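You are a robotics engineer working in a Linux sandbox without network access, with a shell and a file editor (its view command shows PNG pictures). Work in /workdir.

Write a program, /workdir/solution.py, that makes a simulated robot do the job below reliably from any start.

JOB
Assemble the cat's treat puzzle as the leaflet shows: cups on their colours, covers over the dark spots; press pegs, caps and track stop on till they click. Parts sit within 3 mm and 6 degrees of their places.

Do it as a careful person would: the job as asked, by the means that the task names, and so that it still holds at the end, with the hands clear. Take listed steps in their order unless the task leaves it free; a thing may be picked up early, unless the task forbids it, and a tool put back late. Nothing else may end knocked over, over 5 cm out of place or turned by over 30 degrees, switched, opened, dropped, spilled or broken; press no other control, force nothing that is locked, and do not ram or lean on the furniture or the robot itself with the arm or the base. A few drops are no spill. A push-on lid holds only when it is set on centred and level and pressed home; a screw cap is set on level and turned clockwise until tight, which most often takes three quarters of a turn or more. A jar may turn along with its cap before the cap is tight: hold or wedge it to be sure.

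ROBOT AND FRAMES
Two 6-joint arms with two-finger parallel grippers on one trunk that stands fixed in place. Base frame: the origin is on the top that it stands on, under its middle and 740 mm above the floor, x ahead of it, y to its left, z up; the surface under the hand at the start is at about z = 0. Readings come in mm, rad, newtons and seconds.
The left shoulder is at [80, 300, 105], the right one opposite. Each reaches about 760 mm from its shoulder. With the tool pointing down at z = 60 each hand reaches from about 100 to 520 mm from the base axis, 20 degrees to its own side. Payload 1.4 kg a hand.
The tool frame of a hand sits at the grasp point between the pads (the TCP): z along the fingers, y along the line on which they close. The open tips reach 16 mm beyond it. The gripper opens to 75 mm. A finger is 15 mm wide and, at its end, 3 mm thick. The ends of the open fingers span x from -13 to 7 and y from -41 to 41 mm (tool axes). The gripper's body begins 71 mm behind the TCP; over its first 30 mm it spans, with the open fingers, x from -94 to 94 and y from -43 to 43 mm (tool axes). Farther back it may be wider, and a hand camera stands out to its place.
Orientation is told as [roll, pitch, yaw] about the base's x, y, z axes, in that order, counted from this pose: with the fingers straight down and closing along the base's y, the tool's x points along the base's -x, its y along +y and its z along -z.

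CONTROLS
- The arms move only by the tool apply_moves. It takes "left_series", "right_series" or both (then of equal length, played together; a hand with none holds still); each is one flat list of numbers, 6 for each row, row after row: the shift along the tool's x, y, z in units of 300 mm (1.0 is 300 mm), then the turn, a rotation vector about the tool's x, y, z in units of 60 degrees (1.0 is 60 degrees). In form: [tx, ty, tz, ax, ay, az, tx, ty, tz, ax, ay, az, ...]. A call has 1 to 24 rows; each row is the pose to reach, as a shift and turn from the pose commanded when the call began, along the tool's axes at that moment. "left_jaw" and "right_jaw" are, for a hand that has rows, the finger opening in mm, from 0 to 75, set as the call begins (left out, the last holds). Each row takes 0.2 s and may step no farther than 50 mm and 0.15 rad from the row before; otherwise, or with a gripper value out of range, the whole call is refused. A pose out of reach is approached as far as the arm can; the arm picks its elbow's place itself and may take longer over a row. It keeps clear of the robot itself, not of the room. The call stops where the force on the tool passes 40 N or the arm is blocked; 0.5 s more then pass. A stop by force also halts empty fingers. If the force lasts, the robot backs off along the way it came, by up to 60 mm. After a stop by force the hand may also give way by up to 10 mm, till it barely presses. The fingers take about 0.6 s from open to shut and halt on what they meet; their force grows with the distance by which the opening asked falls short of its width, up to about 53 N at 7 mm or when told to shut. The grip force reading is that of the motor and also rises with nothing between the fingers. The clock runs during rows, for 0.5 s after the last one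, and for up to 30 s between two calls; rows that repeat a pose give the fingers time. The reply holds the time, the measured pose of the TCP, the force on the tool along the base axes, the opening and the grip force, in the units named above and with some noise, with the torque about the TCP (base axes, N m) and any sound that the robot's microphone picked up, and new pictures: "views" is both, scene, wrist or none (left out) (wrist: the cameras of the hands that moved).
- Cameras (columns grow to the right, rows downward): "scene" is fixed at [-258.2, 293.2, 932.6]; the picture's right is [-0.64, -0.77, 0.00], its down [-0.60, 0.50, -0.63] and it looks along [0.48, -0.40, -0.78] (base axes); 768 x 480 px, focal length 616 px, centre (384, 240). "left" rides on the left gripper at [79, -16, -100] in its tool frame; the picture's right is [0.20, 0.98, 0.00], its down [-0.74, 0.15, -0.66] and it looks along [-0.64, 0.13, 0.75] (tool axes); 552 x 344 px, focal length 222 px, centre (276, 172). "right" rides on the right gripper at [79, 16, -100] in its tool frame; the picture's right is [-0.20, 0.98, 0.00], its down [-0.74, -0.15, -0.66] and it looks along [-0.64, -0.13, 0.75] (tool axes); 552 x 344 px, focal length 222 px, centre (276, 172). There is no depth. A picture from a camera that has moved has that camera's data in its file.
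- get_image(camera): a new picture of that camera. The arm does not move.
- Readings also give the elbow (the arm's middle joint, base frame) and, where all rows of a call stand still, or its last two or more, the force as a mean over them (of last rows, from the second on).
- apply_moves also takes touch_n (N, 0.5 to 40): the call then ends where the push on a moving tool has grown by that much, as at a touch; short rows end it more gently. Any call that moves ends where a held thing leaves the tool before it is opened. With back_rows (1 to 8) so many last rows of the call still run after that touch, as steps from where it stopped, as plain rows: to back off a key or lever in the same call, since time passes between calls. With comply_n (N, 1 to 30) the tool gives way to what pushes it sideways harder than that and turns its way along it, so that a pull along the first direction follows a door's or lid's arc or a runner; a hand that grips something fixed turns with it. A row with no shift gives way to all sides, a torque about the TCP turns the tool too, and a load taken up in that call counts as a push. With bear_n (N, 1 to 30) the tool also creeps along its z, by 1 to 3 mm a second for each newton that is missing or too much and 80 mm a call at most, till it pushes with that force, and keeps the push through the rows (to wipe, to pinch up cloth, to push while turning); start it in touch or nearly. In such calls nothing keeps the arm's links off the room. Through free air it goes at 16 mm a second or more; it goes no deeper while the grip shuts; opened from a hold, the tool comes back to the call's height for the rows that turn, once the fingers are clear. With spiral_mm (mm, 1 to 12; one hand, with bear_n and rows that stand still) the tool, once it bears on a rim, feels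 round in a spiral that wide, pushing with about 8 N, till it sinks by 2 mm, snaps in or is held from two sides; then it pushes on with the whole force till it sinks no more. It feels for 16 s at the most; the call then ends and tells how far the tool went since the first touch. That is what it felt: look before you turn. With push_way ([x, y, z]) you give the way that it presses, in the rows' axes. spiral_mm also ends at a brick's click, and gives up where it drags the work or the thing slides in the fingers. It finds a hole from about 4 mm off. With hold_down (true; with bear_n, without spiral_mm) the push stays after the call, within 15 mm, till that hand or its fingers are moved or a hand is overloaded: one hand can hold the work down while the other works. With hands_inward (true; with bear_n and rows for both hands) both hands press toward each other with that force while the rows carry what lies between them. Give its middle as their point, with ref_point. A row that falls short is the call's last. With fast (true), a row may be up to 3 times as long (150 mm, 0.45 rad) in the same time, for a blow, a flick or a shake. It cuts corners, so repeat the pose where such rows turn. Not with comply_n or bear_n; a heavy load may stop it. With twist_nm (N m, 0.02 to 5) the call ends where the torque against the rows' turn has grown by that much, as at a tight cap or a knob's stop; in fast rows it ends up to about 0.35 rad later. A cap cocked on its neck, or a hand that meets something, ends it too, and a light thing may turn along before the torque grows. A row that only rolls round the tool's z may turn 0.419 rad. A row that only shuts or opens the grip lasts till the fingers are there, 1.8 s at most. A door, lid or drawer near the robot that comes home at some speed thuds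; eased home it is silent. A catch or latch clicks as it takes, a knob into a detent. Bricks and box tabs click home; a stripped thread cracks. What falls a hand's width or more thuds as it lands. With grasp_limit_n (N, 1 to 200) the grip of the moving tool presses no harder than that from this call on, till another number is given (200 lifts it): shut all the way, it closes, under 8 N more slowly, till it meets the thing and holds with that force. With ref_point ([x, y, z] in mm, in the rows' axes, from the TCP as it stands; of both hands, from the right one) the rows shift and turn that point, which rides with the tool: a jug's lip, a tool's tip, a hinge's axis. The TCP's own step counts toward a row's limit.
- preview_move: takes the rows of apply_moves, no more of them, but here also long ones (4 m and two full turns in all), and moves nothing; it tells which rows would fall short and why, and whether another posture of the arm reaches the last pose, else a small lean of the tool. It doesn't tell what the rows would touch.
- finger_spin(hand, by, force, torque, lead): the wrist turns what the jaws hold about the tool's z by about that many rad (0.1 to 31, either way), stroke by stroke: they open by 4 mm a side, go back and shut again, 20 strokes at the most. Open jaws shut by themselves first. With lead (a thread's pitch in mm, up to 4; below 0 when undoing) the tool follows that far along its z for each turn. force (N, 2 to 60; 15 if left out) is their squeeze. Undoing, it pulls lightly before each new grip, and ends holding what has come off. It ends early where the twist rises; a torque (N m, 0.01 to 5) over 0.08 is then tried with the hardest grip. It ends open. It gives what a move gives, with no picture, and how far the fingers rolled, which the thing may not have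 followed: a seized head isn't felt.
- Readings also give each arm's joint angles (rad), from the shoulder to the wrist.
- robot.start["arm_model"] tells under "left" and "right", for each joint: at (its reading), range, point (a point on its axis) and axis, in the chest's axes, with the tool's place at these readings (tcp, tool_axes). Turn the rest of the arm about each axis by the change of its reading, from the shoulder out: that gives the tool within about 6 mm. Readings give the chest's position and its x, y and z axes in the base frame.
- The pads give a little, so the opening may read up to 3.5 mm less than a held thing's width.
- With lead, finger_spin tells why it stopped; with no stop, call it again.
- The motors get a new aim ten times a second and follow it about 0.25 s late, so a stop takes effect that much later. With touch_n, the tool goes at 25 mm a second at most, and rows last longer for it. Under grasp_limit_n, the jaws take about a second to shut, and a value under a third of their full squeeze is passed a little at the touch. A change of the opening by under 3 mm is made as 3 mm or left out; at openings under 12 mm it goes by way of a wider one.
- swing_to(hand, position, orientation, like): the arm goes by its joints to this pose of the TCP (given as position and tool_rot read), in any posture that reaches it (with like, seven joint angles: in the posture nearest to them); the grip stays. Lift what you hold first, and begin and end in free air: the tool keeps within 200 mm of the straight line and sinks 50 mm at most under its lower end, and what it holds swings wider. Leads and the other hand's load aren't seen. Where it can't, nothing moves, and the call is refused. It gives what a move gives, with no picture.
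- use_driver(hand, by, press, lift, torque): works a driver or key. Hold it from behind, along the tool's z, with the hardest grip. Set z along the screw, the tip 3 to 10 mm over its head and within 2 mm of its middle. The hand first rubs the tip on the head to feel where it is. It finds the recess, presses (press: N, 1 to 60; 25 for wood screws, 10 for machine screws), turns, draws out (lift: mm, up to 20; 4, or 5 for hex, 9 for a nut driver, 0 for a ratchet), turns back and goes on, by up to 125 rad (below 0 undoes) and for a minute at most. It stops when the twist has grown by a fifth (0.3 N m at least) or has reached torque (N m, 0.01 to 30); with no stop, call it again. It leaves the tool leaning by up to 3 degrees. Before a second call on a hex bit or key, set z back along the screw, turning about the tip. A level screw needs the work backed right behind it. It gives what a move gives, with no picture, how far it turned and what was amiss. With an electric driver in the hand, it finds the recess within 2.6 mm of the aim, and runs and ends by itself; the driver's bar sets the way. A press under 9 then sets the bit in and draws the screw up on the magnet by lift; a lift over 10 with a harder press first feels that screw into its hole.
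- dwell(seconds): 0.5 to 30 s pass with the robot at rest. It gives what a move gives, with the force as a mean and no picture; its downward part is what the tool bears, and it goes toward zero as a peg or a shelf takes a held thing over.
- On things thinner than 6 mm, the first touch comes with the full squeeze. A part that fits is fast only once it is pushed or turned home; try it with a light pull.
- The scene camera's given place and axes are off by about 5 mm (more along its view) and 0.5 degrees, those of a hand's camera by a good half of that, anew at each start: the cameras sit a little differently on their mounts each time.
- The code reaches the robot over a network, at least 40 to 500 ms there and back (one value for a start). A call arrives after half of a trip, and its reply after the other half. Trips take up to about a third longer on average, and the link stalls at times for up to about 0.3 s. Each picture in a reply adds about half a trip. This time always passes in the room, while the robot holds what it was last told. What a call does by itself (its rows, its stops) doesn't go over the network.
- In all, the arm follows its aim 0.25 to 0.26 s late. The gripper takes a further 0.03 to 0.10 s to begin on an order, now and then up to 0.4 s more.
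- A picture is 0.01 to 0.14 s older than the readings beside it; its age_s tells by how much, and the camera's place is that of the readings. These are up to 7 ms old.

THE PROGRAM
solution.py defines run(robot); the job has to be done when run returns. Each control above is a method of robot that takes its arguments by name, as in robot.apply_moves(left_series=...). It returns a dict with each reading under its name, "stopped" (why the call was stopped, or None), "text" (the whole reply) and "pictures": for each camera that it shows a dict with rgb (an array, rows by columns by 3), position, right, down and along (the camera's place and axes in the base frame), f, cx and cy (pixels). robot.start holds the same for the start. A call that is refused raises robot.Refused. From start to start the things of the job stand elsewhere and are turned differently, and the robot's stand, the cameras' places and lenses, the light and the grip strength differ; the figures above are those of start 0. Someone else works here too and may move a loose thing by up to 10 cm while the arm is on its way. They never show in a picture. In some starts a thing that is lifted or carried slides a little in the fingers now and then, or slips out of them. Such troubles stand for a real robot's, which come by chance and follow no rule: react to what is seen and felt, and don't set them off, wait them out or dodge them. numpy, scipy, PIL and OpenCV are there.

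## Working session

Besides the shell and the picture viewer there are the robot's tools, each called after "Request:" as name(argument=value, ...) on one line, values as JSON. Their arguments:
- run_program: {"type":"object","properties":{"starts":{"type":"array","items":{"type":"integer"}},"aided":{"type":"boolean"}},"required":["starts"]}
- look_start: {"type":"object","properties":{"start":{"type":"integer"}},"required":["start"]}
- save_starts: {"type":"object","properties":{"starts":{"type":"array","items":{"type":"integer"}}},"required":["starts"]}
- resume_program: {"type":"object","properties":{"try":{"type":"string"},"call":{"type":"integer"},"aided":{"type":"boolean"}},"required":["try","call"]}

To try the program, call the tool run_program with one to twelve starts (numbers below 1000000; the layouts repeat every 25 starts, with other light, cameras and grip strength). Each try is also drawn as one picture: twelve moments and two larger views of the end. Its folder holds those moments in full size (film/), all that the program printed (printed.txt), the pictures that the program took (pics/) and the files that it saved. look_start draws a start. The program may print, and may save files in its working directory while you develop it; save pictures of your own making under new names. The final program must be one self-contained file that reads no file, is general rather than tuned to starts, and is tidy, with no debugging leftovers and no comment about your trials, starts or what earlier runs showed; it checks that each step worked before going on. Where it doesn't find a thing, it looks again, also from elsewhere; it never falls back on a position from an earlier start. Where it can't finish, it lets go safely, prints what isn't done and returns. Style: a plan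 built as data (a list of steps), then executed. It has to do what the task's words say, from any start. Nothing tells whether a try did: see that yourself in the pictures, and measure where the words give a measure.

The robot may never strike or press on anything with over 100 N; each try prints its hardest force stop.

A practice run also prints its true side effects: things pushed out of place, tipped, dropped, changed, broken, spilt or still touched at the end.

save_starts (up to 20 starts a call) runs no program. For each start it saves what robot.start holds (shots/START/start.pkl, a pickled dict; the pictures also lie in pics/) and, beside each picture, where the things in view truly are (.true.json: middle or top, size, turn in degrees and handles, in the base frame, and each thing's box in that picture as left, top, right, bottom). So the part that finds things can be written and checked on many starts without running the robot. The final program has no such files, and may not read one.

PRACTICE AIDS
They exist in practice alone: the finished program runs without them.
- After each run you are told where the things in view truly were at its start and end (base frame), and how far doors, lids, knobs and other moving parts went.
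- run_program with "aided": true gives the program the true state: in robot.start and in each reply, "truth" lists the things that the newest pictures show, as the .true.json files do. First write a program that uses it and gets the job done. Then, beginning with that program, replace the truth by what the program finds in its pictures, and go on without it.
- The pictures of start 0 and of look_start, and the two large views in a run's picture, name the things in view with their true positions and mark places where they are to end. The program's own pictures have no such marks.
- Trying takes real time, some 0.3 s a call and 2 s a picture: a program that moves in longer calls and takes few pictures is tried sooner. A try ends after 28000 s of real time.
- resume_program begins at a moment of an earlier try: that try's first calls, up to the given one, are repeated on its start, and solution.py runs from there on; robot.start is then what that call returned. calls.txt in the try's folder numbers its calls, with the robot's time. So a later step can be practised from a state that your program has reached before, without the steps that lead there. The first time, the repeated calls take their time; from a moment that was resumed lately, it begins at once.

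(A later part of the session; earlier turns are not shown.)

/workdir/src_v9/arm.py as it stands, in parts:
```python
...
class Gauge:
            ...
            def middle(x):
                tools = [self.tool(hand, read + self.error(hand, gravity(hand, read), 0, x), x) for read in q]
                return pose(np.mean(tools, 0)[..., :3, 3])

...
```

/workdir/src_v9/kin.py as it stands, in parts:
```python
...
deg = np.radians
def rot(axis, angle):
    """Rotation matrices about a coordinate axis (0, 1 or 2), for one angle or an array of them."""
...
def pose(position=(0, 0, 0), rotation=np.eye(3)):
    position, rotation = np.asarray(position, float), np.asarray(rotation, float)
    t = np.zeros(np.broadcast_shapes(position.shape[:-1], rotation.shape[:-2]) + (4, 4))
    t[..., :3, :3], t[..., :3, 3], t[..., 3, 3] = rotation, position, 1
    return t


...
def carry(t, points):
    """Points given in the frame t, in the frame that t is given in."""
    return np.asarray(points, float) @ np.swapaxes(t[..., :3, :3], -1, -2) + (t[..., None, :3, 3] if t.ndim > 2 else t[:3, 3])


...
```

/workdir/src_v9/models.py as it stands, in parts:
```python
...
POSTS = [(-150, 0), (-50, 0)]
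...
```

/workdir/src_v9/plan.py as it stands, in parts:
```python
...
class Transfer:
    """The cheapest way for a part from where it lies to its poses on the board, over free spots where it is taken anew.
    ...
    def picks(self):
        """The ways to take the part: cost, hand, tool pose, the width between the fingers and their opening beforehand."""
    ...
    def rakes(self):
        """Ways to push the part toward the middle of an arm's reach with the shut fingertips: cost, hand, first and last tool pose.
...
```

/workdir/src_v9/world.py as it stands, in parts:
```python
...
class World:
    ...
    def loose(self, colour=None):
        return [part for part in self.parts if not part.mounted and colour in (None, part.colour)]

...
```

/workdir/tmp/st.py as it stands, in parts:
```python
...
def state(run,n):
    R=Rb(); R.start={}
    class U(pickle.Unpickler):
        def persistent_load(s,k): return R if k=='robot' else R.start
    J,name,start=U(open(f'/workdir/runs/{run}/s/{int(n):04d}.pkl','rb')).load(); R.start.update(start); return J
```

```bash
cd /workdir; cat src/spot.py src/debug.py dev_stub.py resume_stub.py; cat tmp/st.py
```

```text
from world import *

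# ---------------------------------------------------------------- spotting loose parts
KIND_OF = {"teal": "slider", "black": "stop", "purple": "cover", "white": "cap", "orange": "peg", **dict.fromkeys(WELLS, "cup")}


def rod(a, b, radius):
    """A box round the line from a to b: its pose and half sizes."""
    along = unit(np.subtract(b, a) + 1e-6)
    across = unit(np.cross(along, (0.3, 0.9, 0.1)))
    return pose(np.add(a, b) / 2, np.c_[across, np.cross(along, across), along]), (radius, radius, np.linalg.norm(np.subtract(b, a)) / 2 + radius / 2)


def scenery(world, hand, q):
    """Boxes round the robot and the leaflet."""
    boxes = [rod((28, 0, 0), (-112, 0, 400), 32), rod((0, 0, 0), (0, 0, 60), 52)]
    boxes += [(t @ pose(rotation=rot(1, deg(28))) @ pose((0, 0, 150)), (7, 215, 154)) for t in world.leaflet]
    for name, base in ARM_BASE.items():
        shoulder, elbow, knuckle, tool = world.gauge.frames(name, q if name == hand else PARKED)
        boxes += [(pose((*base, 0)), (43, 106, 12)), rod((*base, 20), (*base, 110), 52), rod(shoulder, elbow, 45), rod(elbow, knuckle, 50)]
        if name != hand:
            boxes.append(rod(knuckle, tool[:3, 3], 95))
    return boxes


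def behind(picture, camera, boxes):
    """Which pixels look at one of the boxes."""
    rays = picture.rays(np.stack(np.meshgrid(np.arange(0.5, picture.width, 2), np.arange(0.5, picture.height, 2)), -1)).astype(np.float32)
    hit = np.zeros(rays.shape[:2], bool)
    for t, half in boxes:
        local = inv(t) @ camera
        ways = rays @ local[:3, :3].T.astype(np.float32) + 1e-9
        ends = [(side * np.array(half) - local[:3, 3]).astype(np.float32) / ways for side in (-1, 1)]
        hit |= np.maximum(np.minimum(*ends).max(-1), 0) < np.maximum(*ends).min(-1)
    return cv2.resize(hit.astype(np.uint8), (picture.width, picture.height), interpolation=cv2.INTER_NEAREST)


def on_plane(picture, camera, pixel, height):
    way = camera[:3, :3] @ picture.rays(pixel)
    return camera[:3, 3] + way * (height - camera[2, 3]) / min(way[2], -1e-3)


def colour_mask(picture, colour, hidden):
    """The pixels that may belong to a part of this colour; white and black are judged against their surroundings."""
    if colour not in ("white", "black"):
        return (likeness(picture.hsv, colour) > 0.4) & (hidden == 0)
    value = picture.hsv[..., 2]
    grey = cv2.inpaint(cv2.resize((value * 255).astype(np.uint8), None, fx=0.25, fy=0.25), hidden[::4, ::4], 2, cv2.INPAINT_TELEA)
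    ratio = value * 255 / (cv2.resize(cv2.medianBlur(grey, 25), value.shape[::-1]) + 1.0)
    if colour == "white":
        mask = (ratio > 1.1) & (picture.hsv[..., 1] < 0.33)
    else:
        mask = (ratio < 0.55) & (picture.hsv[..., 1] * value < 0.1)
    return cv2.morphologyEx((mask & (hidden == 0)).astype(np.uint8), cv2.MORPH_OPEN, np.ones((3, 3), np.uint8)) > 0


def overlap(picture, part, seen_at, blob, hidden, corner):
    """How well the part's shadow image covers a blob in a window, and how far the blob's middle lies from its middle."""
    drawn = np.zeros(blob.shape, np.uint8)
    for shape in part.shapes:
        if shape.solid:
            pixels = picture.hull(carry(seen_at, shape.points))[1] - corner
            cv2.fillConvexPoly(drawn, np.round(pixels * 8).astype(np.int32), 1, shift=3)
    whole = drawn.sum()
    drawn = (drawn > 0) & (hidden == 0)
    if drawn.sum() < max(0.45 * whole, 8):
        return 0.0, np.zeros(2)
    return (drawn & blob).sum() / (drawn | blob).sum(), (np.argwhere(blob).mean(0) - np.argwhere(drawn).mean(0))[::-1]


def ways_to_lie(world, picture, part, pixel, fallen):
    """The poses in which a part may lie whose middle shows at this pixel, each with the level that it lies on."""
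    camera = picture.stance.camera()
    for level in (0.0, BOARD_TOP, WELL_FLOOR)[:3 if fallen else 1]:
        for t in part.rests(fallen, level):
            middle = carry(t, part.centre)
            place = on_plane(picture, camera, pixel, middle[2])
            if not fallen or level in world.levels_at(place):
                yield shifted(t, place - middle), level


def board_masks(world, picture, colour, marked):
    """The pixels of mounted parts and, if `marked`, of the board's marks in this colour; and those that show plain wood."""
    eye = inv(picture.stance.camera()) @ world.gauge.board()

    def cover(bodies):
        return cv2.dilate(picture.cover([carry(eye, points) for points in bodies]), np.ones((5, 5), np.uint8)) > 0

    mounted = [carry(p.t, s.points) for p in world.parts if p.mounted and (p.kind, colour) != ("cover", "white") for s in p.shapes]
    marks = [s.points for s in BOARD if marked and s.colour == {"black": "brown"}.get(colour, colour)]
    board = cover([BOARD[0].points])
    bare = board & ~cover([s.points for s in BOARD[1:]] + mounted) & (picture.hidden == 0)
    hue, sat, val = np.moveaxis(picture.hsv - (np.median(picture.hsv[bare], 0) if bare.sum() > 200 else 999), -1, 0)
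    return cover(mounted + marks), board & (np.abs(hue) < 4.5) & (sat > -0.13) & (val > -0.3)


def match_blob(world, picture, part, blob, hidden, corner, fallen):
    """Give the part the pose that best explains a blob in a window of the picture, and rate it; False if none does."""
    camera, tries = picture.stance.camera(), []
    pixel = np.argwhere(blob).mean(0)[::-1] + corner
    for t, level in ways_to_lie(world, picture, part, pixel, fallen):
        middle, off = carry(t, part.centre), overlap(picture, part, inv(camera) @ t, blob, hidden, corner)[1]
        t = shifted(t, on_plane(picture, camera, pixel + off, middle[2]) - middle)
        tries.append((overlap(picture, part, inv(camera) @ t, blob, hidden, corner)[0], t, level))
    tries.sort(key=lambda o: -o[0])
    options = []
    for score, t, level in tries[:4]:
        if score > max(0.4, tries[0][0] - 0.1):
            options.append((world.sight_lying(picture, part.shapes, t, 5), 1.0, level))
            options += [(fit, 0.75, level) for fit in world.sight_propped(picture, part, part.shapes + part.marks, t)] if level else []
    if options:
        fit, trust, level = max(options, key=lambda o: o[1] * o[0].agree * o[0].share)
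        match = overlap(picture, part, fit.t, blob, hidden, corner)[0]
        part.t, part.far, part.views = fit.pose, np.linalg.norm(carry(fit.t, part.centre)), [picture] * fallen
        part.worth = ramp(match, 0.3 if part.kind == "cup" else 0.4, 0.8) * ramp(fit.share, 0.3, 0.8)
        part.worth = trust * ramp(part.worth, 0.3, 1) if level else part.worth
    return bool(options)


def part_masks(world, picture, colour, hidden, fallen):
    """Pairs of the pixels that may show a loose part of this colour and the pixels that can't tell."""
    for marked in (True, False)[:1 + (fallen and colour in WELLS)]:
        alike, wood = board_masks(world, picture, colour, marked) if fallen else (np.False_, np.False_)
        mask = colour_mask(picture, colour, (hidden | alike).astype(np.uint8)) & ~wood
        yield mask, hidden | alike
        for limit in (23, 20) * (fallen and colour == "orange"):  # shaded wood comes close to it
            yield mask & (picture.hsv[..., 0] - 8 * ramp(picture.hsv[..., 2], 0.45, 0.85) < limit), hidden | alike


def spot(world, picture, colours, fallen=False):
    """The loose parts of these colours that a picture shows; with `fallen`, in any way of lying and on the board too."""
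    camera, board = picture.stance.camera(), world.gauge.board()
    boxes = scenery(world, picture.stance.hand, picture.stance.joints())
    boxes += [] if fallen else [(board @ pose((0, 0, -14)), (184, 104, 18)), (board @ pose((-88, TRACK, 5)), (94, 32, 8))]
    hidden, found = (picture.hidden | behind(picture, camera, boxes)) > 0, []
    for colour, mask, unseen in [(colour, *masks) for colour in colours for masks in part_masks(world, picture, colour, hidden, fallen)]:
        count, labels, stats, middles = cv2.connectedComponentsWithStats(cv2.morphologyEx(mask.astype(np.uint8), cv2.MORPH_CLOSE, np.ones((3, 3), np.uint8)))
        unseen, labels = np.pad(unseen, 60, constant_values=True), np.pad(labels, 60)
        for n in range(1, count):
            part = Part(KIND_OF[colour], colour)
            place = on_plane(picture, camera, middles[n], BOARD_TOP + 12)
            place = place if fallen and BOARD_TOP in world.levels_at(place) else on_plane(picture, camera, middles[n], 12)
            far, scale = np.linalg.norm(place - camera[:3, 3]), picture.f / carry(inv(camera), place)[2]
            size = stats[n, 4] / scale ** 2 / np.ptp(part.points, axis=0)[[0, 2]].prod()
            if far < 520 and camera[2, 3] - place[2] + 12 > 0.33 * far and -60 < place[0] < 725 and 0.2 < size < 4 and stats[n, 4] > 30:
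                corner, pad = stats[n, :2], min(int(25 * scale), 60)
                window = np.s_[corner[1] + 60 - pad:corner[1] + 60 + stats[n, 3] + pad, corner[0] + 60 - pad:corner[0] + 60 + stats[n, 2] + pad]
                found += [part] * match_blob(world, picture, part, labels[window] == n, unseen[window], corner - pad, fallen)
    found.sort(key=lambda part: -part.worth)
    return [part for n, part in enumerate(found) if not any(p.colour == part.colour and np.linalg.norm(p.middle() - part.middle()) < 17 for p in found[:n])]


def wrong_way_round(picture, part, seen_at):
    """Whether the end of a round part that faces the camera belies its pose: one end has a dark hole, the other none."""
    hollow, rings = (part.length, ((3, 6, 9), (20.2, 20.8))) if part.kind == "cup" else (0, ((1, 2, 2.8), (6.3, 7)))
    for z, outward in ((0, -1), (part.length, 1)):
        middle, rim = [picture.project(carry(seen_at, lathe([(r, z) for r in radii], sides=16))) for radii in rings]
        if -outward * unit(carry(seen_at, (0, 0, z))) @ seen_at[:3, 2] > 0.45 and picture.at(picture.blind, rim).mean() < 0.3:
            ratio = np.median(picture.at(picture.soft, middle).sum(1)) / np.median(picture.at(picture.soft, rim).sum(1) + 1e-3)
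            dbg("end", z, "ratio %.2f" % ratio)  #D
            return ratio > 0.85 if z == hollow else ratio < (0.45 if part.kind == "stop" else 0.7)
    return False


def tally(sightings, colour, others):
    """Gather the sightings of one colour into parts, the surest first, leaving out those where another part lies."""
    groups = []
    for part in sorted((p for p in sightings if p.colour == colour), key=lambda p: -p.worth):
        near = [g for g in groups if np.linalg.norm(g[0].middle() - part.middle()) < 22]
        if near:
            near[0].append(part)
        elif all(np.linalg.norm(p.middle() - part.middle()) > (p.width + part.width) * 0.55 for p in others):
            groups.append([part])
    parts = []
    for group in groups:
        weights = np.array([(p.worth + 0.01) / p.far ** 2 for p in group])
        axes = np.array([p.t[:3, 2 if p.round else 0] for p in group])
        best = group[(((axes @ axes.T > 0.95) + np.eye(len(group)) / 9) @ weights).argmax()]
        part = Part(best.kind, colour, shifted(best.t, (np.average([p.middle() for p in group], 0, weights) - best.middle()) * (1, 1, 0)))
        part.worth, part.views = sum(p.worth for p in group), [view for p in group[:2] if p.worth > 0.2 for view in p.views]
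        parts.append(part)
    return sorted(parts, key=lambda p: -p.worth)
"""development only"""
import sys,time,pickle,os,numpy as np
np.set_printoptions(precision=1,suppress=True,linewidth=200)
class _S: robot=None; f=None; n=0; only=None; pics=True
def dbg(*a):
    if _S.robot is None: return
    if _S.f is None: _S.f=open('dbg.txt','w',buffering=1)
    print('%d'%_S.robot.n,*[round(float(x),1) if isinstance(x,(float,np.floating)) else x for x in a],file=_S.f)
class _Log:
    def __init__(s,r): s._r=r; s.start=r.start; s.Refused=r.Refused; s.n=0; s.truth=r.start.get('truth'); s.out=open('calls.pkl','wb'); s.clock=0
    def __getattr__(s,name):
        f=getattr(s._r,name)
        def g(**k):
            try: o=f(**k)
            except s.Refused as e: dbg('REFUSED',name,e); raise
            s.n+=1; s.clock=o.get('clock',s.clock)
            s.truth=o.get('truth') or s.truth
            pickle.dump(dict(n=s.n,name=name,args=k,o={a:b for a,b in o.items() if a not in('pictures',)}),s.out); s.out.flush()
            extra=' / '.join(l for l in o.get('text','').split('\n') if not l.startswith(('clock','left_','right_','chest','picture','left:','right:','scene:')) and l.strip())
            if o.get('stopped') or 'heard' in extra or 'out of reach' in extra: dbg('   !!',o.get('stopped') or '',extra[:200])
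            return o
        return g
def dbg_wrap(r):
    _S.robot=_Log(r)
    if getattr(_S,'resume',None): _S.robot.start=pickle.load(open('/workdir/shots/0/start.pkl','rb'))
    return _S.robot
def dbg_plan(P): return [s for k,s in enumerate(P) if _S.only is None or k in _S.only]
def _shot(pic,items,tag):
    if not _S.pics or _S.robot is None: return
    import cv2; from see import outline,carry
    im=cv2.resize((pic.rgb*255).astype(np.uint8),None,fx=2,fy=2,interpolation=cv2.INTER_CUBIC)
    for S,t,hid in items:
        pts,n,o=outline(pic,S,t,hid)
        for p in pic.project(carry(t,pts)): cv2.circle(im,tuple(np.round((p+.5)*2-.5).astype(int).tolist()),0,(255,0,255),-1)
    os.makedirs('o',exist_ok=True); cv2.imwrite('o/%04d_%s.jpg'%(_S.robot.n,tag),im[::-1,::-1,::-1],[cv2.IMWRITE_JPEG_QUALITY,92])
def _keep(pic,tag,**k):
    if not _S.pics or _S.robot is None: return
    os.makedirs('k',exist_ok=True); st=pic.stance
    pickle.dump(dict(rgb=(pic.rgb*255).round().astype(np.uint8),f=pic.f,centre=pic.centre,gripper=np.packbits(pic.blind>0),camera=st.camera(),mount=st.gauge.mount(st.hand),board=st.gauge.board(),truth=_S.robot.truth,**k),open('k/%04d_%s.pkl'%(_S.robot.n,tag),'wb'))
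def _near(kind,c):
    T=[t for t in _S.robot.truth or [] if kind in t['name']]
    return min(T,key=lambda t:np.linalg.norm(np.array(t['centre'])-c)) if T else None
def _centre(part,t):
    from kin import carry
    return carry(t,(23*(part.kind=='cover'),0,part.length/2))
def _board():
    from kin import pose,rot
    b=_near('board',0); _S.B=pose((*b['centre'][:2],30),rot(2,np.radians(b['yaw']))) if b else getattr(_S,'B',None); return _S.B
def _true(part,c,goal):
    from kin import carry,inv
    t=_near(part.kind,c); B=_board()
    return 'true %s t%s'%(carry(inv(B),t['centre'])-_centre(part,goal),t['tilt'])+(' y%.0f'%((t['yaw']-np.degrees(np.arctan2(B[1,0],B[0,0]))+90)%180-90) if not part.round else '') if t and B is not None else ''
def dbg_true(F):
    H=F.hands
    return _true(H.part,_centre(H.part,H.arm.tool@H.held),H.part.goal) if H.part and _S.robot.truth else ''
def dbg_held(H,pic,shapes,near,fit):
    from see import untwist,inv,carry
    from plan import PAD
    eye=inv(H.gauge.mount(H.arm.hand)); g=eye@H.sits; m=inv(eye)@fit.t@inv(H.sits)
    dbg('held %d/%d'%(near.agree,near.seen),carry(m,PAD)-PAD,np.degrees(untwist(m)[3:]),'SLID %d/%d'%(fit.agree,fit.seen) if fit is not near else '')
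    _S.item=(shapes,fit.t,pic.blind); _shot(pic,[_S.item],'held'); _keep(pic,'held',kind=H.part.kind,colour=H.part.colour,guess=g,doubt=0)
def dbg_step(J,name):
    dbg('=====',name,'clock %.0f cpu %.0f'%(_S.robot.clock,time.process_time()))
    os.makedirs('s',exist_ok=True)
    class P(pickle.Pickler):
        def persistent_id(s,o): return 'robot' if o is _S.robot else 'start' if o is _S.robot.start else None
    f='s/%04d.pkl'%_S.robot.n
    if not os.path.exists(f):
        J.survey.__dict__.pop('take_stock',None)
        with open(f,'wb') as o: P(o).dump((J,name,{k:v for k,v in _S.robot.start.items()}))
def dbg_resume(J,P):
    if _S.only is not None: P[:]=[s for k,s in enumerate(P) if k in _S.only]+[]
    left=list(P)
    if not getattr(_S,'resume',None): return J,left
    class U(pickle.Unpickler):
        def persistent_load(s,k): return _S.robot if k=='robot' else _S.robot.start
    J,name,start=U(open(_S.resume,'rb')).load(); _S.robot.start=start; _S.robot.n=int(_S.resume[-8:-4]); J.survey.take_stock=lambda c,s:None
    return J,left[[s[0] for s in left].index(name):]
def dbg_end(J): dbg('END clock %.0f cpu %.0f'%(_S.robot.clock,time.process_time()))
def dbg_board(F,pic,fit,reach):
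    from find import BOARD
    dbg('board %d/%d'%(fit.agree,fit.seen),reach or '',F.gauge.x[-3:]*(1,1,57.3))
    if F.hands.part or not fit.trusted: _shot(pic,[(BOARD,fit.t,pic.hidden)]+[_S.item]*bool(F.hands.part),'held')
def dbg_part(J,pic,part,fits,f):
    c=_centre(part,f.pose); t=_near(part.kind,c) if _S.robot else None
    dbg('part',['%d/%d'%(f.agree,f.seen) for f in fits],(f.pose-part.t)[:3,3],'axis %.0f'%np.degrees(np.arctan2(*f.pose[1::-1,2 if abs(f.pose[2,2])<.7 else 0])),('true',c-t['centre'],t['yaw'],t['tilt']) if t else '')
    _shot(pic,[(part.shapes,f.t,pic.blind)],'part'); _keep(pic,'part',kind=part.kind,colour=part.colour,guess=part.t,t=f.t)
def dbg_done(J,pic,part,fit,edges,col):
    from see import inv,carry; from find import BOARD
    B=J.world.gauge.board()
    dbg('DONE %d/%d c%.2f'%(fit.agree,fit.seen,col),carry(inv(B)@fit.pose,part.grip)-carry(part.goal,part.grip),_true(part,_centre(part,B@part.t),part.goal) if _S.robot.truth else '')
    _shot(pic,[(edges,fit.t,pic.blind),(BOARD,inv(pic.stance.camera())@B,pic.hidden)],'done'); _keep(pic,'done',kind=part.kind,colour=part.colour,guess=B@part.t)
def dbg_stock(S):
    dbg('stock',' '.join('%s(%.0f,%.0f)%.1f'%(p.colour[:3],*p.middle()[:2],p.worth) for p in S.world.parts),len(S.views),'views clock %.0f cpu %.0f'%(_S.robot.clock,time.process_time()))
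def dbg_trace(e):
    import traceback
    if isinstance(e,ValueError): dbg(''.join(traceback.format_exception(e)[-4:]))
import sys; sys.path.insert(0,'/workdir/src')
import debug, job
run=job.run
import sys; sys.path.insert(0,'/workdir/src')
import debug, job, os, glob
from job import *
RUN,N,ONLY='033_start114',131,[3]
debug._S.resume=max(f for f in glob.glob(f'/workdir/runs/{RUN}/s/*.pkl') if int(f[-8:-4])<=N); debug._S.only=ONLY
orig=job.dbg_resume
def run(robot):
    reply=robot.start
    def res(J,P):
        J,left=orig(J,P); debug._S.robot.n=N
        for h,a in J.world.arms.items():
            a.read=joints_for(h,read_pose(reply,h)); a.synced=False; a.reply=dict(reply,pictures={}); a.aim=a.centred(); a.opening=a.jaw=reply[h+'_opening']
        part=J.choose(left[0][1]); part.lost=True; part.failures=1
        J.hands.arm=max(J.world.arms.values(),key=lambda a:np.abs(a.read-PARKED).sum()); part.t=J.hands.arm.tool
        return J,left
    job.dbg_resume=res
    job.run(robot)
import sys,pickle; sys.path.insert(0,'/workdir/src')
from job import *
np.set_printoptions(precision=1,suppress=True,linewidth=200)
class Rb: pass
import __main__
class Refused(Exception): pass
__main__.Refused=Refused
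def state(run,n):
    R=Rb(); R.start={}
    class U(pickle.Unpickler):
        def persistent_load(s,k): return R if k=='robot' else R.start
    J,name,start=U(open(f'/workdir/runs/{run}/s/{int(n):04d}.pkl','rb')).load(); R.start.update(start); return J
```

View /workdir/runs/043_start71/film.png

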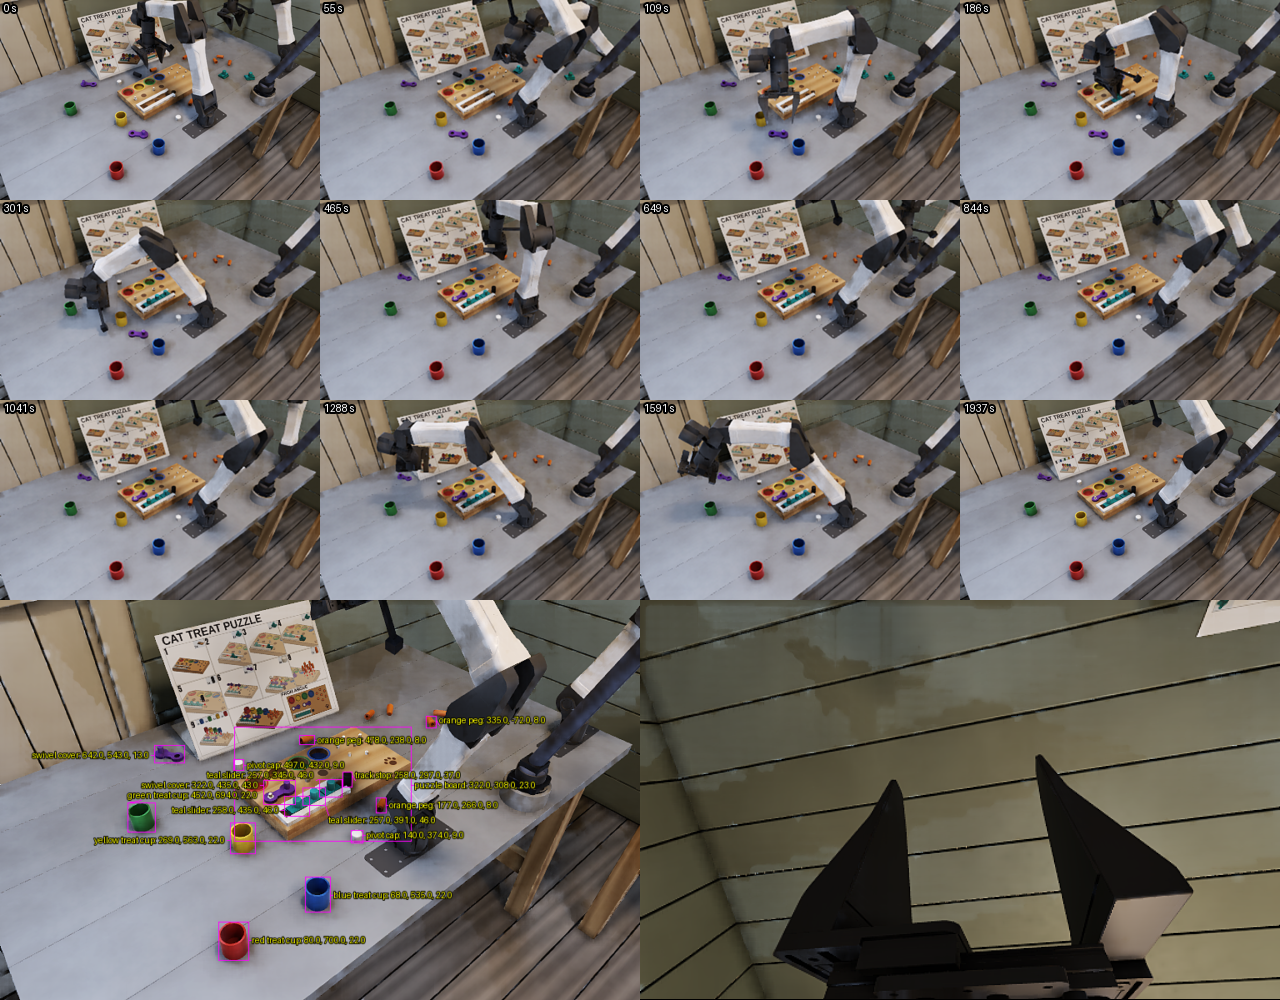

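```bash
cd /workdir; ls -d runs/*_start{21,46,71,96,121,146} 2>/dev/null; for d in runs/*_start{21,46,121,146}; do echo $d; ls $d/s 2>/dev/null | tr '\n' ' '; echo; grep -a "leaflet\|stock" $d/dbg.txt 2>/dev/null | head -3; done; cat src/world.py src/kin.py src/models.py
```

```text
runs/023_start21
runs/025_start21
runs/030_start46
runs/035_start121
runs/038_start146
runs/043_start71
runs/023_start21
0040.pkl 0062.pkl 0082.pkl 0102.pkl 0148.pkl 0163.pkl 0189.pkl 0206.pkl 0228.pkl 0277.pkl 0315.pkl 0347.pkl 0400.pkl 0447.pkl 0526.pkl 
40 leaflet [568.  282.7] 0.8
40 stock red(84,703)1.8 yel(272,566)2.7 gre(457,695)2.1 blu(71,538)1.0 tea(220,-4)5.0 tea(331,64)5.0 tea(127,-90)3.0 pur(589,559)4.0 pur(172,546)2.6 ora(479,234)7.1 ora(180,265)5.9 ora(466,26)3.0 ora(347,-123)3.0 ora(269,-110)2.9 ora(339,-74)2.0 ora(442,-24)1.0 bla(494,329)8.1 whi(500,433)7.9 whi(142,377)5.8 23 views clock 135 cpu 34
runs/025_start21
0038.pkl 0062.pkl 0082.pkl 0101.pkl 0149.pkl 0168.pkl 0195.pkl 0213.pkl 0231.pkl 0284.pkl 0326.pkl 0364.pkl 0396.pkl 0443.pkl 0478.pkl 0527.pkl 0553.pkl 0571.pkl 0599.pkl 0616.pkl 0617.pkl 0618.pkl 0619.pkl 0620.pkl 0621.pkl 
38 leaflet [566.  282.4] 0.8
38 stock red(85,704)2.0 yel(273,564)2.9 gre(457,692)1.9 blu(72,539)2.0 tea(219,-4)4.0 tea(329,65)3.5 tea(126,-90)3.0 pur(590,557)5.0 pur(173,546)3.6 ora(478,235)7.1 ora(181,264)4.8 ora(464,28)4.0 ora(268,-109)3.8 ora(347,-123)2.8 ora(440,-24)2.0 ora(340,-73)1.9 bla(493,328)8.5 whi(500,432)8.0 whi(143,376)6.6 23 views clock 134 cpu 36
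runs/030_start46
0038.pkl 0058.pkl 0084.pkl 0102.pkl 0163.pkl 0177.pkl 0236.pkl 0381.pkl 0408.pkl 0500.pkl 0545.pkl 0585.pkl 0614.pkl 0658.pkl 0710.pkl 0753.pkl 0768.pkl 0994.pkl 1025.pkl 1039.pkl 1047.pkl 1048.pkl 1049.pkl 1050.pkl 
38 leaflet [563.  280.6] 0.8
38 stock red(81,702)2.5 yel(270,565)3.4 gre(451,692)1.3 blu(69,538)2.4 tea(220,-4)4.1 tea(330,65)4.1 tea(126,-91)3.3 pur(172,546)4.5 pur(588,559)4.0 ora(478,237)6.0 ora(334,-71)4.9 ora(266,-108)4.6 ora(180,264)4.0 ora(348,-121)3.8 ora(463,33)2.5 ora(442,-24)1.7 bla(492,329)8.2 whi(499,433)8.0 whi(141,376)5.0 23 views clock 138 cpu 41
runs/035_start121
0037.pkl 0069.pkl 0090.pkl 0108.pkl 0164.pkl 0180.pkl 0231.pkl 0316.pkl 0328.pkl 0414.pkl 0458.pkl 0495.pkl 0529.pkl 0578.pkl 0611.pkl 0656.pkl 0682.pkl 0696.pkl 0726.pkl 0762.pkl 0764.pkl 0766.pkl 0767.pkl 0773.pkl 0774.pkl 
37 leaflet [563. 285.] 0.9
37 stock red(82,704)1.7 yel(270,565)3.3 gre(453,692)0.8 blu(68,538)2.7 tea(329,66)5.9 tea(219,-4)4.8 tea(126,-90)1.0 pur(581,553)3.0 pur(176,551)2.7 ora(478,240)9.4 ora(464,30)4.9 ora(268,-110)4.8 ora(176,271)4.4 ora(335,-71)4.0 ora(444,-27)3.8 ora(344,-123)3.0 bla(492,330)10.7 whi(499,433)7.0 whi(141,376)5.9 23 views clock 134 cpu 27
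runs/038_start146

41 leaflet [563.  285.4] 0.8
41 stock  25 views clock 141 cpu 26
from find import *

# ---------------------------------------------------------------- what is known of the table
PARKED = np.array([0.0, -0.35, 1.25, 1.2, 0.0, 0.0])
KINDS = {  # where the fingers hold it, its width there, its length, the squeeze (N), and how many turns look alike
    "slider": ((0, 0, 22.5), 18, 32, 200, 2), "stop": ((0, 0, 30), 20, 42, 200, 24), "cover": ((44, 0, 17), 13.6, 26, 200, 1),
    "cap": ((0, 0, 8), 22, 18, 200, 24), "peg": ((0, 0, 21), 17.3, 37, 200, 24), "cup": ((0, 0, 33), 44, 44, 30, 24)}
TIPPED = {  # the other ways in which it can lie: its tilt, and its turn about its own axis before that, in degrees
    "slider": [(113, 90), (124, 0), (90, 0), (180, 0)], "stop": [(90, 0), (180, 0)], "cover": [(120, 90), (120, -90), (161, 180)],
    "cap": [(90, 0), (180, 0)], "peg": [(94, 0), (180, 0)], "cup": [(90, 0), (180, 0)]}


class Part:
    """A part: its pose `t` in the base frame, or in the board's frame once it is mounted."""

    def __init__(self, kind, colour, t=None):
        self.kind, self.colour, self.t = kind, colour, t
        self.shapes = part_shapes(kind, colour)
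        self.points = np.concatenate([s.points for s in self.shapes])
        self.centre = (self.points.min(0) + self.points.max(0)) / 2
        self.edges = [Shape(self.points, None)] if kind == "cap" else [Shape(s.points, None) for s in self.shapes]
        self.marks = [CUP_MOUTH] * (kind == "cup")
        self.edges += self.marks
        grip, self.width, self.length, self.squeeze, self.symmetry = KINDS[kind]
        self.grip, self.round = np.array(grip, float), self.symmetry == 24
        self.mounted = self.lost = self.fallen = False
        self.goal, self.views = None, []
        self.failures = self.balks = self.misses = 0  # in all; to pick it up, in a row; of the fingers to meet it, in a row

    def middle(self):
        return carry(self.t, self.centre)

    def resting(self, place, yaw, tilt, level=0.0, spin=0.0):
        """Its pose on a level surface with the grip point over `place`, tipped by `tilt` toward `yaw`."""
        tipped = rot(1, tilt) @ rot(2, spin)
        axes, height = rot(2, yaw) @ tipped, level - ((self.points - self.grip) @ tipped[2]).min()
        place = np.asarray(place, float)[..., :2]
        return pose(np.concatenate([place, np.full(place.shape[:-1] + (1,), height)], -1) - axes @ self.grip, axes)

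    def rests(self, fallen, level):
        """The poses in which it may lie on a surface. Pegs and the stop may always be on their side."""
        ways = [(0, 0)] + TIPPED[self.kind][:None if fallen else self.kind in ("peg", "stop")]
        return [self.resting((0, 0), k * np.pi / 12, deg(tilt), level, deg(spin))
                for tilt, spin in ways for k in range(24 if tilt % 180 else 24 // self.symmetry)]


def in_own_axes(t, shift, turn, pivot=None):
    """A covariance in the pose's own axes, from standard deviations along the outer axes and about them (through a pivot)."""
    axes = np.kron(np.eye(2), t[:3, :3])
    if pivot is not None:
        axes[3:, :3] = np.cross(np.eye(3), t[:3, 3] - pivot) @ t[:3, :3]
    return axes.T @ np.diag(np.r_[np.broadcast_to(shift, 3), np.broadcast_to(turn, 3)] ** 2) @ axes


class World:
    def __init__(self, robot):
        self.robot = robot
        self.gauge = Gauge(robot.start)
        self.arms = {hand: Arm(robot, hand, self.gauge) for hand in HANDS}
        self.parts = []
        self.leaflet = []
        self.blocked = []

    def loose(self, colour=None):
        return [part for part in self.parts if not part.mounted and colour in (None, part.colour)]

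    def leaflet_bodies(self):
        """The leaning leaflet as steps, with a margin."""
        return [carry(t, block((z * 0.53 - 22, 200), (-222, 222), (z + 10,))) for z in range(0, 270, 10) for t in self.leaflet]

    def levels_at(self, place):
        """The heights of the surfaces that a part with its middle at this place may lie on."""
        u, v, _ = carry(inv(self.gauge.board()), place)
        outside, from_well = max(abs(u) - 180, abs(v) - 100), min(np.hypot(u - x, v - y) for x, y in WELLS.values())
        return [level for level, may in ((0.0, outside > 0), (BOARD_TOP, outside < 6), (WELL_FLOOR, from_well < 18)) if may]

    def mask_before(self, part, middle, picture):
        """Mask in a picture the mounted parts that stand before a part with its middle there (base frame)."""
        eye = inv(picture.stance.camera()) @ self.gauge.board()
        far = np.linalg.norm(picture.stance.camera()[:3, 3] - middle)
        bodies = [carry(eye @ p.t, s.points) for p in self.parts if p.mounted and p is not part for s in p.shapes]
        picture.blind = picture.blind | picture.cover([b for b in bodies if np.linalg.norm(b.mean(0)) < far - 10])

    def in_place(self, part, t, picture):
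        """The edges of a part at the pose t on the board, above the board's top; what stands before it is masked in the picture."""
        self.mask_before(part, carry(self.gauge.board() @ t, part.centre), picture)
        eye, masks = inv(picture.stance.camera()) @ self.gauge.board(), []
        edges = [Shape(np.maximum(s.points, (-99, -99, -t[2, 3])), s.colour, solid=s.solid) for s in part.edges]
        if part.kind == "stop":
            masks.append(carry(eye, lathe([(12.5, 0)], STOP_HOLE)))
        if part.kind == "slider" and t[2, 3] < 4:
            masks += [carry(eye, rail) for rail in RAILS]
            edges = [Shape(edges[1].points * (1, 1, 0) + (0, 0, 12), None, solid=False), edges[2],
                     Shape(block((-22, 22), (-11.5, 11.5), (0, 12)), None, solid=False, weight=0.5)]
        picture.blind = picture.blind | picture.cover(masks)
        return edges

    def gripper_mask(self, picture, hand, opening):
        tool = inv(self.gauge.mount(hand))
        return cv2.dilate(picture.cover([carry(tool, s.points) for s in gripper_shapes(opening)]), np.ones((5, 5), np.uint8))

    def picture(self, arm, held=()):
        """The hand's newest picture, with the gripper and what it holds masked out."""
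        if arm.hand not in arm.reply["pictures"]:
            arm.stay(look=True)
        picture = Picture(arm.reply["pictures"][arm.hand])
        picture.stance = arm.stance()
        tool = inv(self.gauge.mount(arm.hand))
        picture.blind = self.gripper_mask(picture, arm.hand, arm.opening)
        picture.hidden = cv2.dilate(picture.blind | picture.cover([carry(tool, points) for points in held]), np.ones((7, 7), np.uint8))
        return picture

    def sight_fingers(self, arm, picture):
        """Learn where the camera sits from where it sees the fingers."""
        def model(x):
            return inv(self.gauge.mount(arm.hand, x))

        guess, slope = self.gauge.expect(model)
        spread = slope @ self.gauge.cov @ slope.T
        fit = fit_outline(picture, gripper_shapes(arm.opening), guess, spread, (10, 6, 4, 2.5, 2), hidden=0 * picture.hidden, noise=2.5)
        if fit.share > 0.55:
            self.gauge.learn(model, guess, spread, fit)
        return fit

    def fit_board(self, picture, reach=0):
        """Fit the board's outline in a hand's picture; with a reach (pixels), it may lie that far off."""
        def model(x):
            return inv(picture.stance.camera(x)) @ self.gauge.board(x)

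        shapes = BOARD + [Shape(carry(p.t, s.points), p.colour, weight=0) for p in self.parts if p.mounted for s in p.shapes]
        guess, slope = self.gauge.expect(model)
        spread = slope @ self.gauge.cov @ slope.T
        if reach == np.inf:
            camera = picture.stance.camera()
            _, x, y, yaw = match_board(picture, camera, self.gauge.x[-1] + deg(np.arange(-12, 13, 3)))
            fit = fit_outline(picture, shapes, guess, spread, (12, 9, 6, 4, 2.5, 2), inv(camera) @ pose((x, y, BOARD_TOP), rot(2, yaw)))
        elif reach:
            start = slide_onto_edges(picture, shapes, guess, reach, turns=deg([-4, -2, 0, 2, 4]))
            fit = fit_outline(picture, shapes, guess, spread, (9, 6, 4, 2.5, 2), start)
        else:
            fit = fit_outline(picture, shapes, guess, spread)
        marks = fit.borne_out[fit.owners < len(BOARD) - len(RAILS) - 1]
        trusted = fit.agree >= 60 and (fit.share > 0.45 or marks.sum() > 30 + 0.45 * len(marks)) or fit.agree >= 30 and fit.share > 0.8
        if not trusted:  # in a glare the colours fail, but the edges hold
            fit = fit_outline(picture, [Shape(s.points, None, None, s.solid, s.weight) for s in shapes], guess, spread, (4, 2.5, 2), fit.t)
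        fit.lesson, fit.trusted = (model, guess, spread), trusted or fit.agree >= 120 and fit.share > 0.7
        return fit

    def sight_board(self, picture, reach=0):
        fit = self.fit_board(picture, reach)
        if fit.trusted:
            self.gauge.learn(*fit.lesson, fit)
        return fit

    def sight_part(self, picture, shapes, t, doubt, reach=0):
        """Fit a part's shapes near the pose t (base frame); `doubt` is that pose's covariance."""
        def model(x):
            return inv(picture.stance.camera(x)) @ t

        guess, slope = self.gauge.expect(model)
        spread = slope @ self.gauge.cov @ slope.T + doubt
        start = slide_onto_edges(picture, shapes, guess, reach, picture.blind) if reach else guess
        fit = fit_outline(picture, shapes, guess, spread, (5, 3, 2, 2), start, picture.blind)
        fit.pose = picture.stance.camera() @ fit.t
        return fit

    def sight_lying(self, picture, shapes, t, shift, reach=0):
        """Fit a part that lies flat, about `shift` from the pose t."""
        return self.sight_part(picture, shapes, t, in_own_axes(t, (shift, shift, 0.25), (0.003, 0.003, 0.2)), reach)

    def sight_propped(self, picture, part, shapes, t):
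        """Fits of a part that may be raised or tilted from the pose t."""
        middle = carry(t, part.centre)
        for turn in (np.eye(3), *rot(0, (-0.4, 0.4)), *rot(1, (-0.4, 0.4))):
            start = pose(middle, turn) @ pose(-middle) @ t
            yield self.sight_part(picture, shapes, start, in_own_axes(start, 6, 0.2, middle), 6)

    def bear_out(self, part, fit, pictures):
        """Refine a fit in several pictures in turn; its share is then the mean over them."""
        shares = []
        for picture in pictures * 2:
            fit = self.sight_part(picture, part.edges, fit.pose, fit.cov * 4, 3)
            shares.append(fit.share * (picture.coloured(part.edges, fit.t, part.colour) > 0.25))
        fit.share = np.mean(shares[len(pictures):])
        return fit
from contextlib import suppress

import numpy as np
from scipy.spatial.transform import Rotation
from debug import *  #D

# ---------------------------------------------------------------- poses and arm kinematics
DOWN = np.diag([-1.0, 1.0, -1.0])
ARM_BASE = {"left": np.array([60.0, 300.0]), "right": np.array([60.0, -300.0])}
UPPER, FORE, FORE_BEND, WRIST = 264.0, 252.24, 0.2402, 74.0
TCP_FROM_WRIST = np.array([44.0, 0.0, 166.3])
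JOINT_LOW = np.array([-2.58, -1.535, 0.035, -1.535, -1.535, -2.059])
JOINT_HIGH = np.array([2.58, 2.059, 3.054, 1.535, 1.535, 2.059])
deg = np.radians


def rot(axis, angle):
    """Rotation matrices about a coordinate axis (0, 1 or 2), for one angle or an array of them."""
    angle = np.asarray(angle, float)
    i, j = (axis + 1) % 3, (axis + 2) % 3
    m = np.zeros(angle.shape + (3, 3))
    m[..., axis, axis] = 1
    m[..., i, i] = m[..., j, j] = np.cos(angle)
    m[..., j, i] = np.sin(angle)
    m[..., i, j] = -m[..., j, i]
    return m


def pose(position=(0, 0, 0), rotation=np.eye(3)):
    position, rotation = np.asarray(position, float), np.asarray(rotation, float)
    t = np.zeros(np.broadcast_shapes(position.shape[:-1], rotation.shape[:-2]) + (4, 4))
    t[..., :3, :3], t[..., :3, 3], t[..., 3, 3] = rotation, position, 1
    return t


def inv(t):
    return np.linalg.inv(t)


def carry(t, points):
    """Points given in the frame t, in the frame that t is given in."""
    return np.asarray(points, float) @ np.swapaxes(t[..., :3, :3], -1, -2) + (t[..., None, :3, 3] if t.ndim > 2 else t[:3, 3])


def twist(v):
    """The pose for a shift v[:3] and a rotation vector v[3:]."""
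    return pose(v[..., :3], Rotation.from_rotvec(v[..., 3:]).as_matrix())


def untwist(t):
    return np.r_[t[:3, 3], Rotation.from_matrix(t[:3, :3]).as_rotvec()]


def shifted(t, shift):
    t = t.copy()
    t[..., :3, 3] += shift
    return t


def unit(v):
    return v / np.maximum(np.linalg.norm(v, axis=-1, keepdims=True), 1e-12)


def wrap(angle):
    return (angle + np.pi) % (2 * np.pi) - np.pi


def tool_axes(yaw, lean=0.0):
    """Fingers down, turned by yaw; a positive lean raises the camera's side."""
    return rot(2, yaw) @ rot(1, lean) @ DOWN


def arm_frames(hand, q):
    """Shoulder, elbow and wrist pitch points, and the tool pose, for joint angles q (..., 6)."""
    q = np.asarray(q, float)
    pitch = q[..., 1] + q[..., 2] + q[..., 3]
    out = np.stack([np.cos(q[..., 0]), np.sin(q[..., 0]), 0 * pitch], -1)
    up = np.array([0.0, 0.0, 1.0])

    def link(length, angle):
        return length * (np.sin(angle)[..., None] * out + np.cos(angle)[..., None] * up)

    shoulder = np.r_[ARM_BASE[hand], 105.0] + 20 * out
    elbow = shoulder + link(UPPER, q[..., 1])
    knuckle = elbow + link(FORE, q[..., 1] + q[..., 2] - FORE_BEND)
    axes = rot(2, q[..., 0]) @ rot(1, pitch - np.pi) @ rot(0, q[..., 4]) @ DOWN @ rot(2, q[..., 5])
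    return shoulder, elbow, knuckle, pose(knuckle + link(WRIST, pitch) + axes @ TCP_FROM_WRIST, axes)


def forward(hand, q):
    return arm_frames(hand, q)[3]


def joints_for(hand, t):
    """Joint angles for tool poses t (..., 4, 4); NaN where the arm is too short."""
    axes = t[..., :3, :3]
    centre = t[..., :3, 3] - axes @ TCP_FROM_WRIST
    d = centre[..., :2] - ARM_BASE[hand]
    turn = np.arctan2(d[..., 1], d[..., 0])
    local = rot(2, -turn) @ axes
    pitch = np.arctan2(local[..., 0, 2], local[..., 2, 2]) % (2 * np.pi)
    side = np.arcsin(np.clip(local[..., 1, 2], -1, 1))
    rest = DOWN @ rot(0, -side) @ rot(1, np.pi - pitch) @ local
    roll = np.arctan2(rest[..., 1, 0], rest[..., 0, 0])
    r = np.hypot(d[..., 0], d[..., 1]) - 20 - WRIST * np.sin(pitch)
    z = centre[..., 2] - 105 - WRIST * np.cos(pitch)
    c = (r * r + z * z - UPPER ** 2 - FORE ** 2) / (2 * UPPER * FORE)
    bend = np.arccos(np.where(np.abs(c) < 1, c, np.nan))
    lean = np.arctan2(r, z) - np.arctan2(FORE * np.sin(bend), UPPER + FORE * np.cos(bend))
    elbow = bend + FORE_BEND
    return np.stack([turn, lean, elbow, pitch - lean - elbow, side, roll], -1)


def joint_margin(q):
    """How far (rad) the nearest joint is from its end; negative when out of reach."""
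    room = np.minimum(q - JOINT_LOW, JOINT_HIGH - q)
    room[..., 2] = np.minimum(room[..., 2], q[..., 2] - FORE_BEND - 0.3)
    return np.nan_to_num(room.min(-1), nan=-1.0)
from see import *

# ---------------------------------------------------------------- the puzzle and the gripper, in mm
BOARD_TOP, WELL_FLOOR = 30.0, 16.0
WELLS = {"red": (-146, 64), "yellow": (-86, 64), "green": (-26, 64), "blue": (34, 64)}
POSTS = [(-150, 0), (-50, 0)]
TRACK = -64.0
TRACK_MOUTH = 18.1  # where a slider's middle is when it meets the rails
STOP_HOLE = (10.5, TRACK)
PINS = [(122, 32)] + [(122 + 42 * np.cos(a), 32 + 42 * np.sin(a)) for a in deg(30 + 60 * np.arange(6))]
RAILS = [block((-166.2, -3.9), (TRACK + side * inner, TRACK + side * 28.2), heights)
         for side in (-1, 1) for inner, heights in ((13, (7.3, 10.3)), (22, (0, 7.3)))]
PROFILES = {"cup": [(21.5, 0), (22, 0.5), (22, 43.5), (21.5, 44)], "stop": [(9.3, 0), (10, 0.7), (10, 41.3), (9.3, 42)],
            "peg": [(9, 0), (8.95, 11), (8.45, 22), (7.3, 33.5), (6.45, 36), (5.3, 37)]}
CUP_MOUTH = Shape(lathe([(18.8, 44)]), "hollow", solid=False)


def oval(centre, half):
    return lathe([(1, 0)], sides=20) * (*half, 1) + (*centre, 0)


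def board_shapes():
    """The bare board. Its frame has z = 0 on the top face and x along the track toward the open end."""
    marks = [(lathe([(27.9, 0)], place, 48), colour) for colour, place in WELLS.items()]
    marks += [(lathe([(11.8, 0)], (u + 44, v)), "brown") for u, v in POSTS]
    marks += [(lathe([(10.9, 0)], (u, TRACK)), "brown") for u in (-143, -83, -23)]
    marks += [(lathe([(11.1, 0)], STOP_HOLE), "brown"), (oval((145.2, -74.7), (9.2, 8.4)), "brown")]
    marks += [(oval(toe, (3.8, 5.0)), "brown") for toe in [(150.3, -56.9), (139.9, -56.9), (158.3, -65), (132, -65)]]
    white = [lathe(profile, post, 16) for post in POSTS for profile in ([(6.4, 0), (6.4, 7.7)], [(3.9, 7.7), (3.9, 15.5), (2.9, 16.5)])]
    white += [lathe([(3.9, 0), (3.9, 6.8), (2.9, 7.8)], pin, 16) for pin in PINS]
    white += RAILS + [block((-178, -166.2), (TRACK - 28.2, TRACK + 28.2), (0, 9.4))]
    return ([Shape(block((-180, 180), (-100, 100), (-BOARD_TOP, 0)), "wood", solid=False, weight=0.4)]
            + [Shape(points, colour, "wood", solid=False) for points, colour in marks] + [Shape(points, "white", "wood") for points in white])


def part_shapes(kind, colour):
    """The convex pieces of a part; its origin is the middle of its underside (of a cover: under its hole)."""
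    if kind == "cap":
        return [Shape(lathe([(11, 14), (6, 17.9)]), colour), Shape(lathe([(11, 0), (11, 14)]), None, solid=False, weight=0.5)]
    if kind == "slider":
        flange = np.r_[block((-22, 22), (-17, 17), (0, 5.5)), block((-19, 19), (-20, 20), (0, 5.5))]
        bodies = [flange, block((-22, 22), (-11.5, 11.5), (5.5, 12)), lathe([(9, 12), (9, 31), (8, 32)])]
    elif kind == "cover":
        bodies = [lathe([(15, 0), (15, 8)]), block((0, 44), (-9, 9), (0, 7.4)), lathe([(17, 0), (17, 7.2)], (44, 0)),
                  lathe([(6.8, 7.2), (6.8, 25), (5.8, 26)], (44, 0))]
    else:
        bodies = [lathe(PROFILES[kind])]
    return [Shape(points, colour) for points in bodies]


FINGER = np.array([  # z, x on the camera's side, x on the far side, outer y, inner y on the camera's side, inner y on the far side
    (17.9, 3.6, -2.8, 2.3, 0, 0), (14.9, 5.2, -5.6, 2.8, 0, 0), (3.9, 5.6, -14.7, 4.8, 0, -0.2), (-8.1, 4.7, -25.8, 7.2, -0.8, 0.4),
    (-28.1, 4.9, -46.2, 14.8, 1.1, 2.2), (-53.1, 4.3, -79.9, 26.4, 4, 1.9), (-61.1, 3.9, -92, 26, 5, 2.3)])


def gripper_shapes(opening):
    """Both fingers and the gripper's body, in the tool's frame."""
    shapes = [Shape(block((8, -94), (-55, 55), (-62, -110)), "black", weight=0)]
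    for side in (-1, 1):
        rings = np.array([[(near, outer, z), (near, near_in, z), (far, 0.8 * outer, z), (far, far_in, z)]
                          for z, near, far, outer, near_in, far_in in FINGER])
        rings = (rings + (0, opening / 2, 0)) * (1, side, 1)
        shapes += [Shape(rings[a:b].reshape(-1, 3), "black") for a, b in ((0, 3), (2, 4), (3, 5), (4, 7))]
    return shapes
```

```bash
cd /workdir/tmp; cat > far1.py <<'EOF'
from st import *
import time
J=state('035_start121',180); W=J.world
for p in W.parts:
    for k,v in dict(balks=0,misses=0,views=[],fallen=False).items():
        if not hasattr(p,k): setattr(p,k,v)
    print(p.kind,p.colour,p.mounted,p.middle())
print(W.leaflet[0][:2,3],np.degrees(np.arctan2(W.leaflet[0][1,0],W.leaflet[0][0,0])))
part=W.loose('purple')[0]
goals=[pose((*POSTS[1],0))]
for yaw in (33,213):
    t=pose((642,543,0),rot(2,deg(yaw)))@pose((-23,0,0))
    part.t=t
    for f in (0,3):
        part.failures=f
        T=Transfer(W,part,goals)
        p=T.picks(); r=list(T.rakes())
        print(yaw,f,'knob',carry(t,part.grip),len(p),min([o[0] for o in p],default=None),len(r),min([o[0] for o in r],default=None))
    L=W.leaflet; W.leaflet=[]
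    T=Transfer(W,part,goals)
    p=T.picks(); r=list(T.rakes())
    print(yaw,'no leaflet',len(p),min([o[0] for o in p],default=None),len(r),min([o[0] for o in r],default=None))
    W.leaflet=L
EOF
python far1.py; python - <<'EOF'
from PIL import Image
im=Image.open('/workdir/runs/043_start71/film/06_649s.png'); print(im.size)
EOF
ls /workdir/runs/043_start71/pics | sed -n 180,260p | tr '\n' ' '
```

```text
cup red False [ 81.9 703.7  21.9]
cup yellow False [269.7 564.9  22.1]
cup green False [452.5 691.7  21.9]
cup blue False [ 68.1 537.8  22. ]
slider teal True [-83.3 -65.1  16. ]
slider teal True [-38.7 -64.6  16. ]
cover purple False [581.4 552.9  12.8]
cover purple True [-127.4   -0.5   12.9]
peg orange False [478.1 239.6   8.9]
peg orange False [463.7  29.8   8.8]
peg orange False [ 268.4 -110.1    8.7]
peg orange False [175.7 270.7   8.6]
peg orange False [334.6 -71.4   8.7]
peg orange False [443.7 -27.5   8.8]
peg orange False [ 344.4 -123.5    8.7]
cap white False [498.6 433.1   9. ]
cap white False [140.8 376.3   9. ]
slider teal True [-127.6  -63.7   16. ]
stop black True [ 10.5 -64.    7. ]
[563. 285.] -5.729577951308231
33 0 knob [659.6 554.4  17. ] 0 None 0 None
33 3 knob [659.6 554.4  17. ] 0 None 0 None
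33 no leaflet 12 21.802851590050594 21 163.20386014675321
213 0 knob [624.4 531.6  17. ] 2 49.63659359056132 0 None
213 3 knob [624.4 531.6  17. ] 2 49.63659359056132 0 None
213 no leaflet 18 18.5 22 158.26056948971936
(640, 400)
211_left.png 214_left.json 214_left.png 216_left.json 216_left.png 217_left.json 217_left.png 218_left.json 218_left.png 220_left.json 220_left.png 222_left.json 222_left.png 224_left.json 224_left.png 226_left.json 226_left.png 229_left.json 229_left.png 230_left.json 230_left.png 233_right.json 233_right.png 234_right.json 234_right.png 235_right.json 235_right.png 237_right.json 237_right.png 238_right.json 238_right.png 239_right.json 239_right.png 241_right.json 241_right.png 244_right.json 244_right.png 245_right.json 245_right.png 246_right.json 246_right.png 248_right.json 248_right.png 251_left.json 251_left.png 254_left.json 254_left.png 256_left.json 256_left.png 258_left.json 258_left.png 259_left.json 259_left.png 260_left.json 260_left.png 262_left.json 262_left.png 263_left.json 263_left.png 265_left.json 265_left.png 266_left.json 266_left.png 267_left.json 267_left.png 268_left.json 268_left.png 269_left.json 269_left.png 270_left.json 270_left.png 271_left.json 271_left.png 272_left.json 272_left.png 275_left.json 275_left.png 278_right.json 278_right.png 279_right.json 279_right.png 
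```

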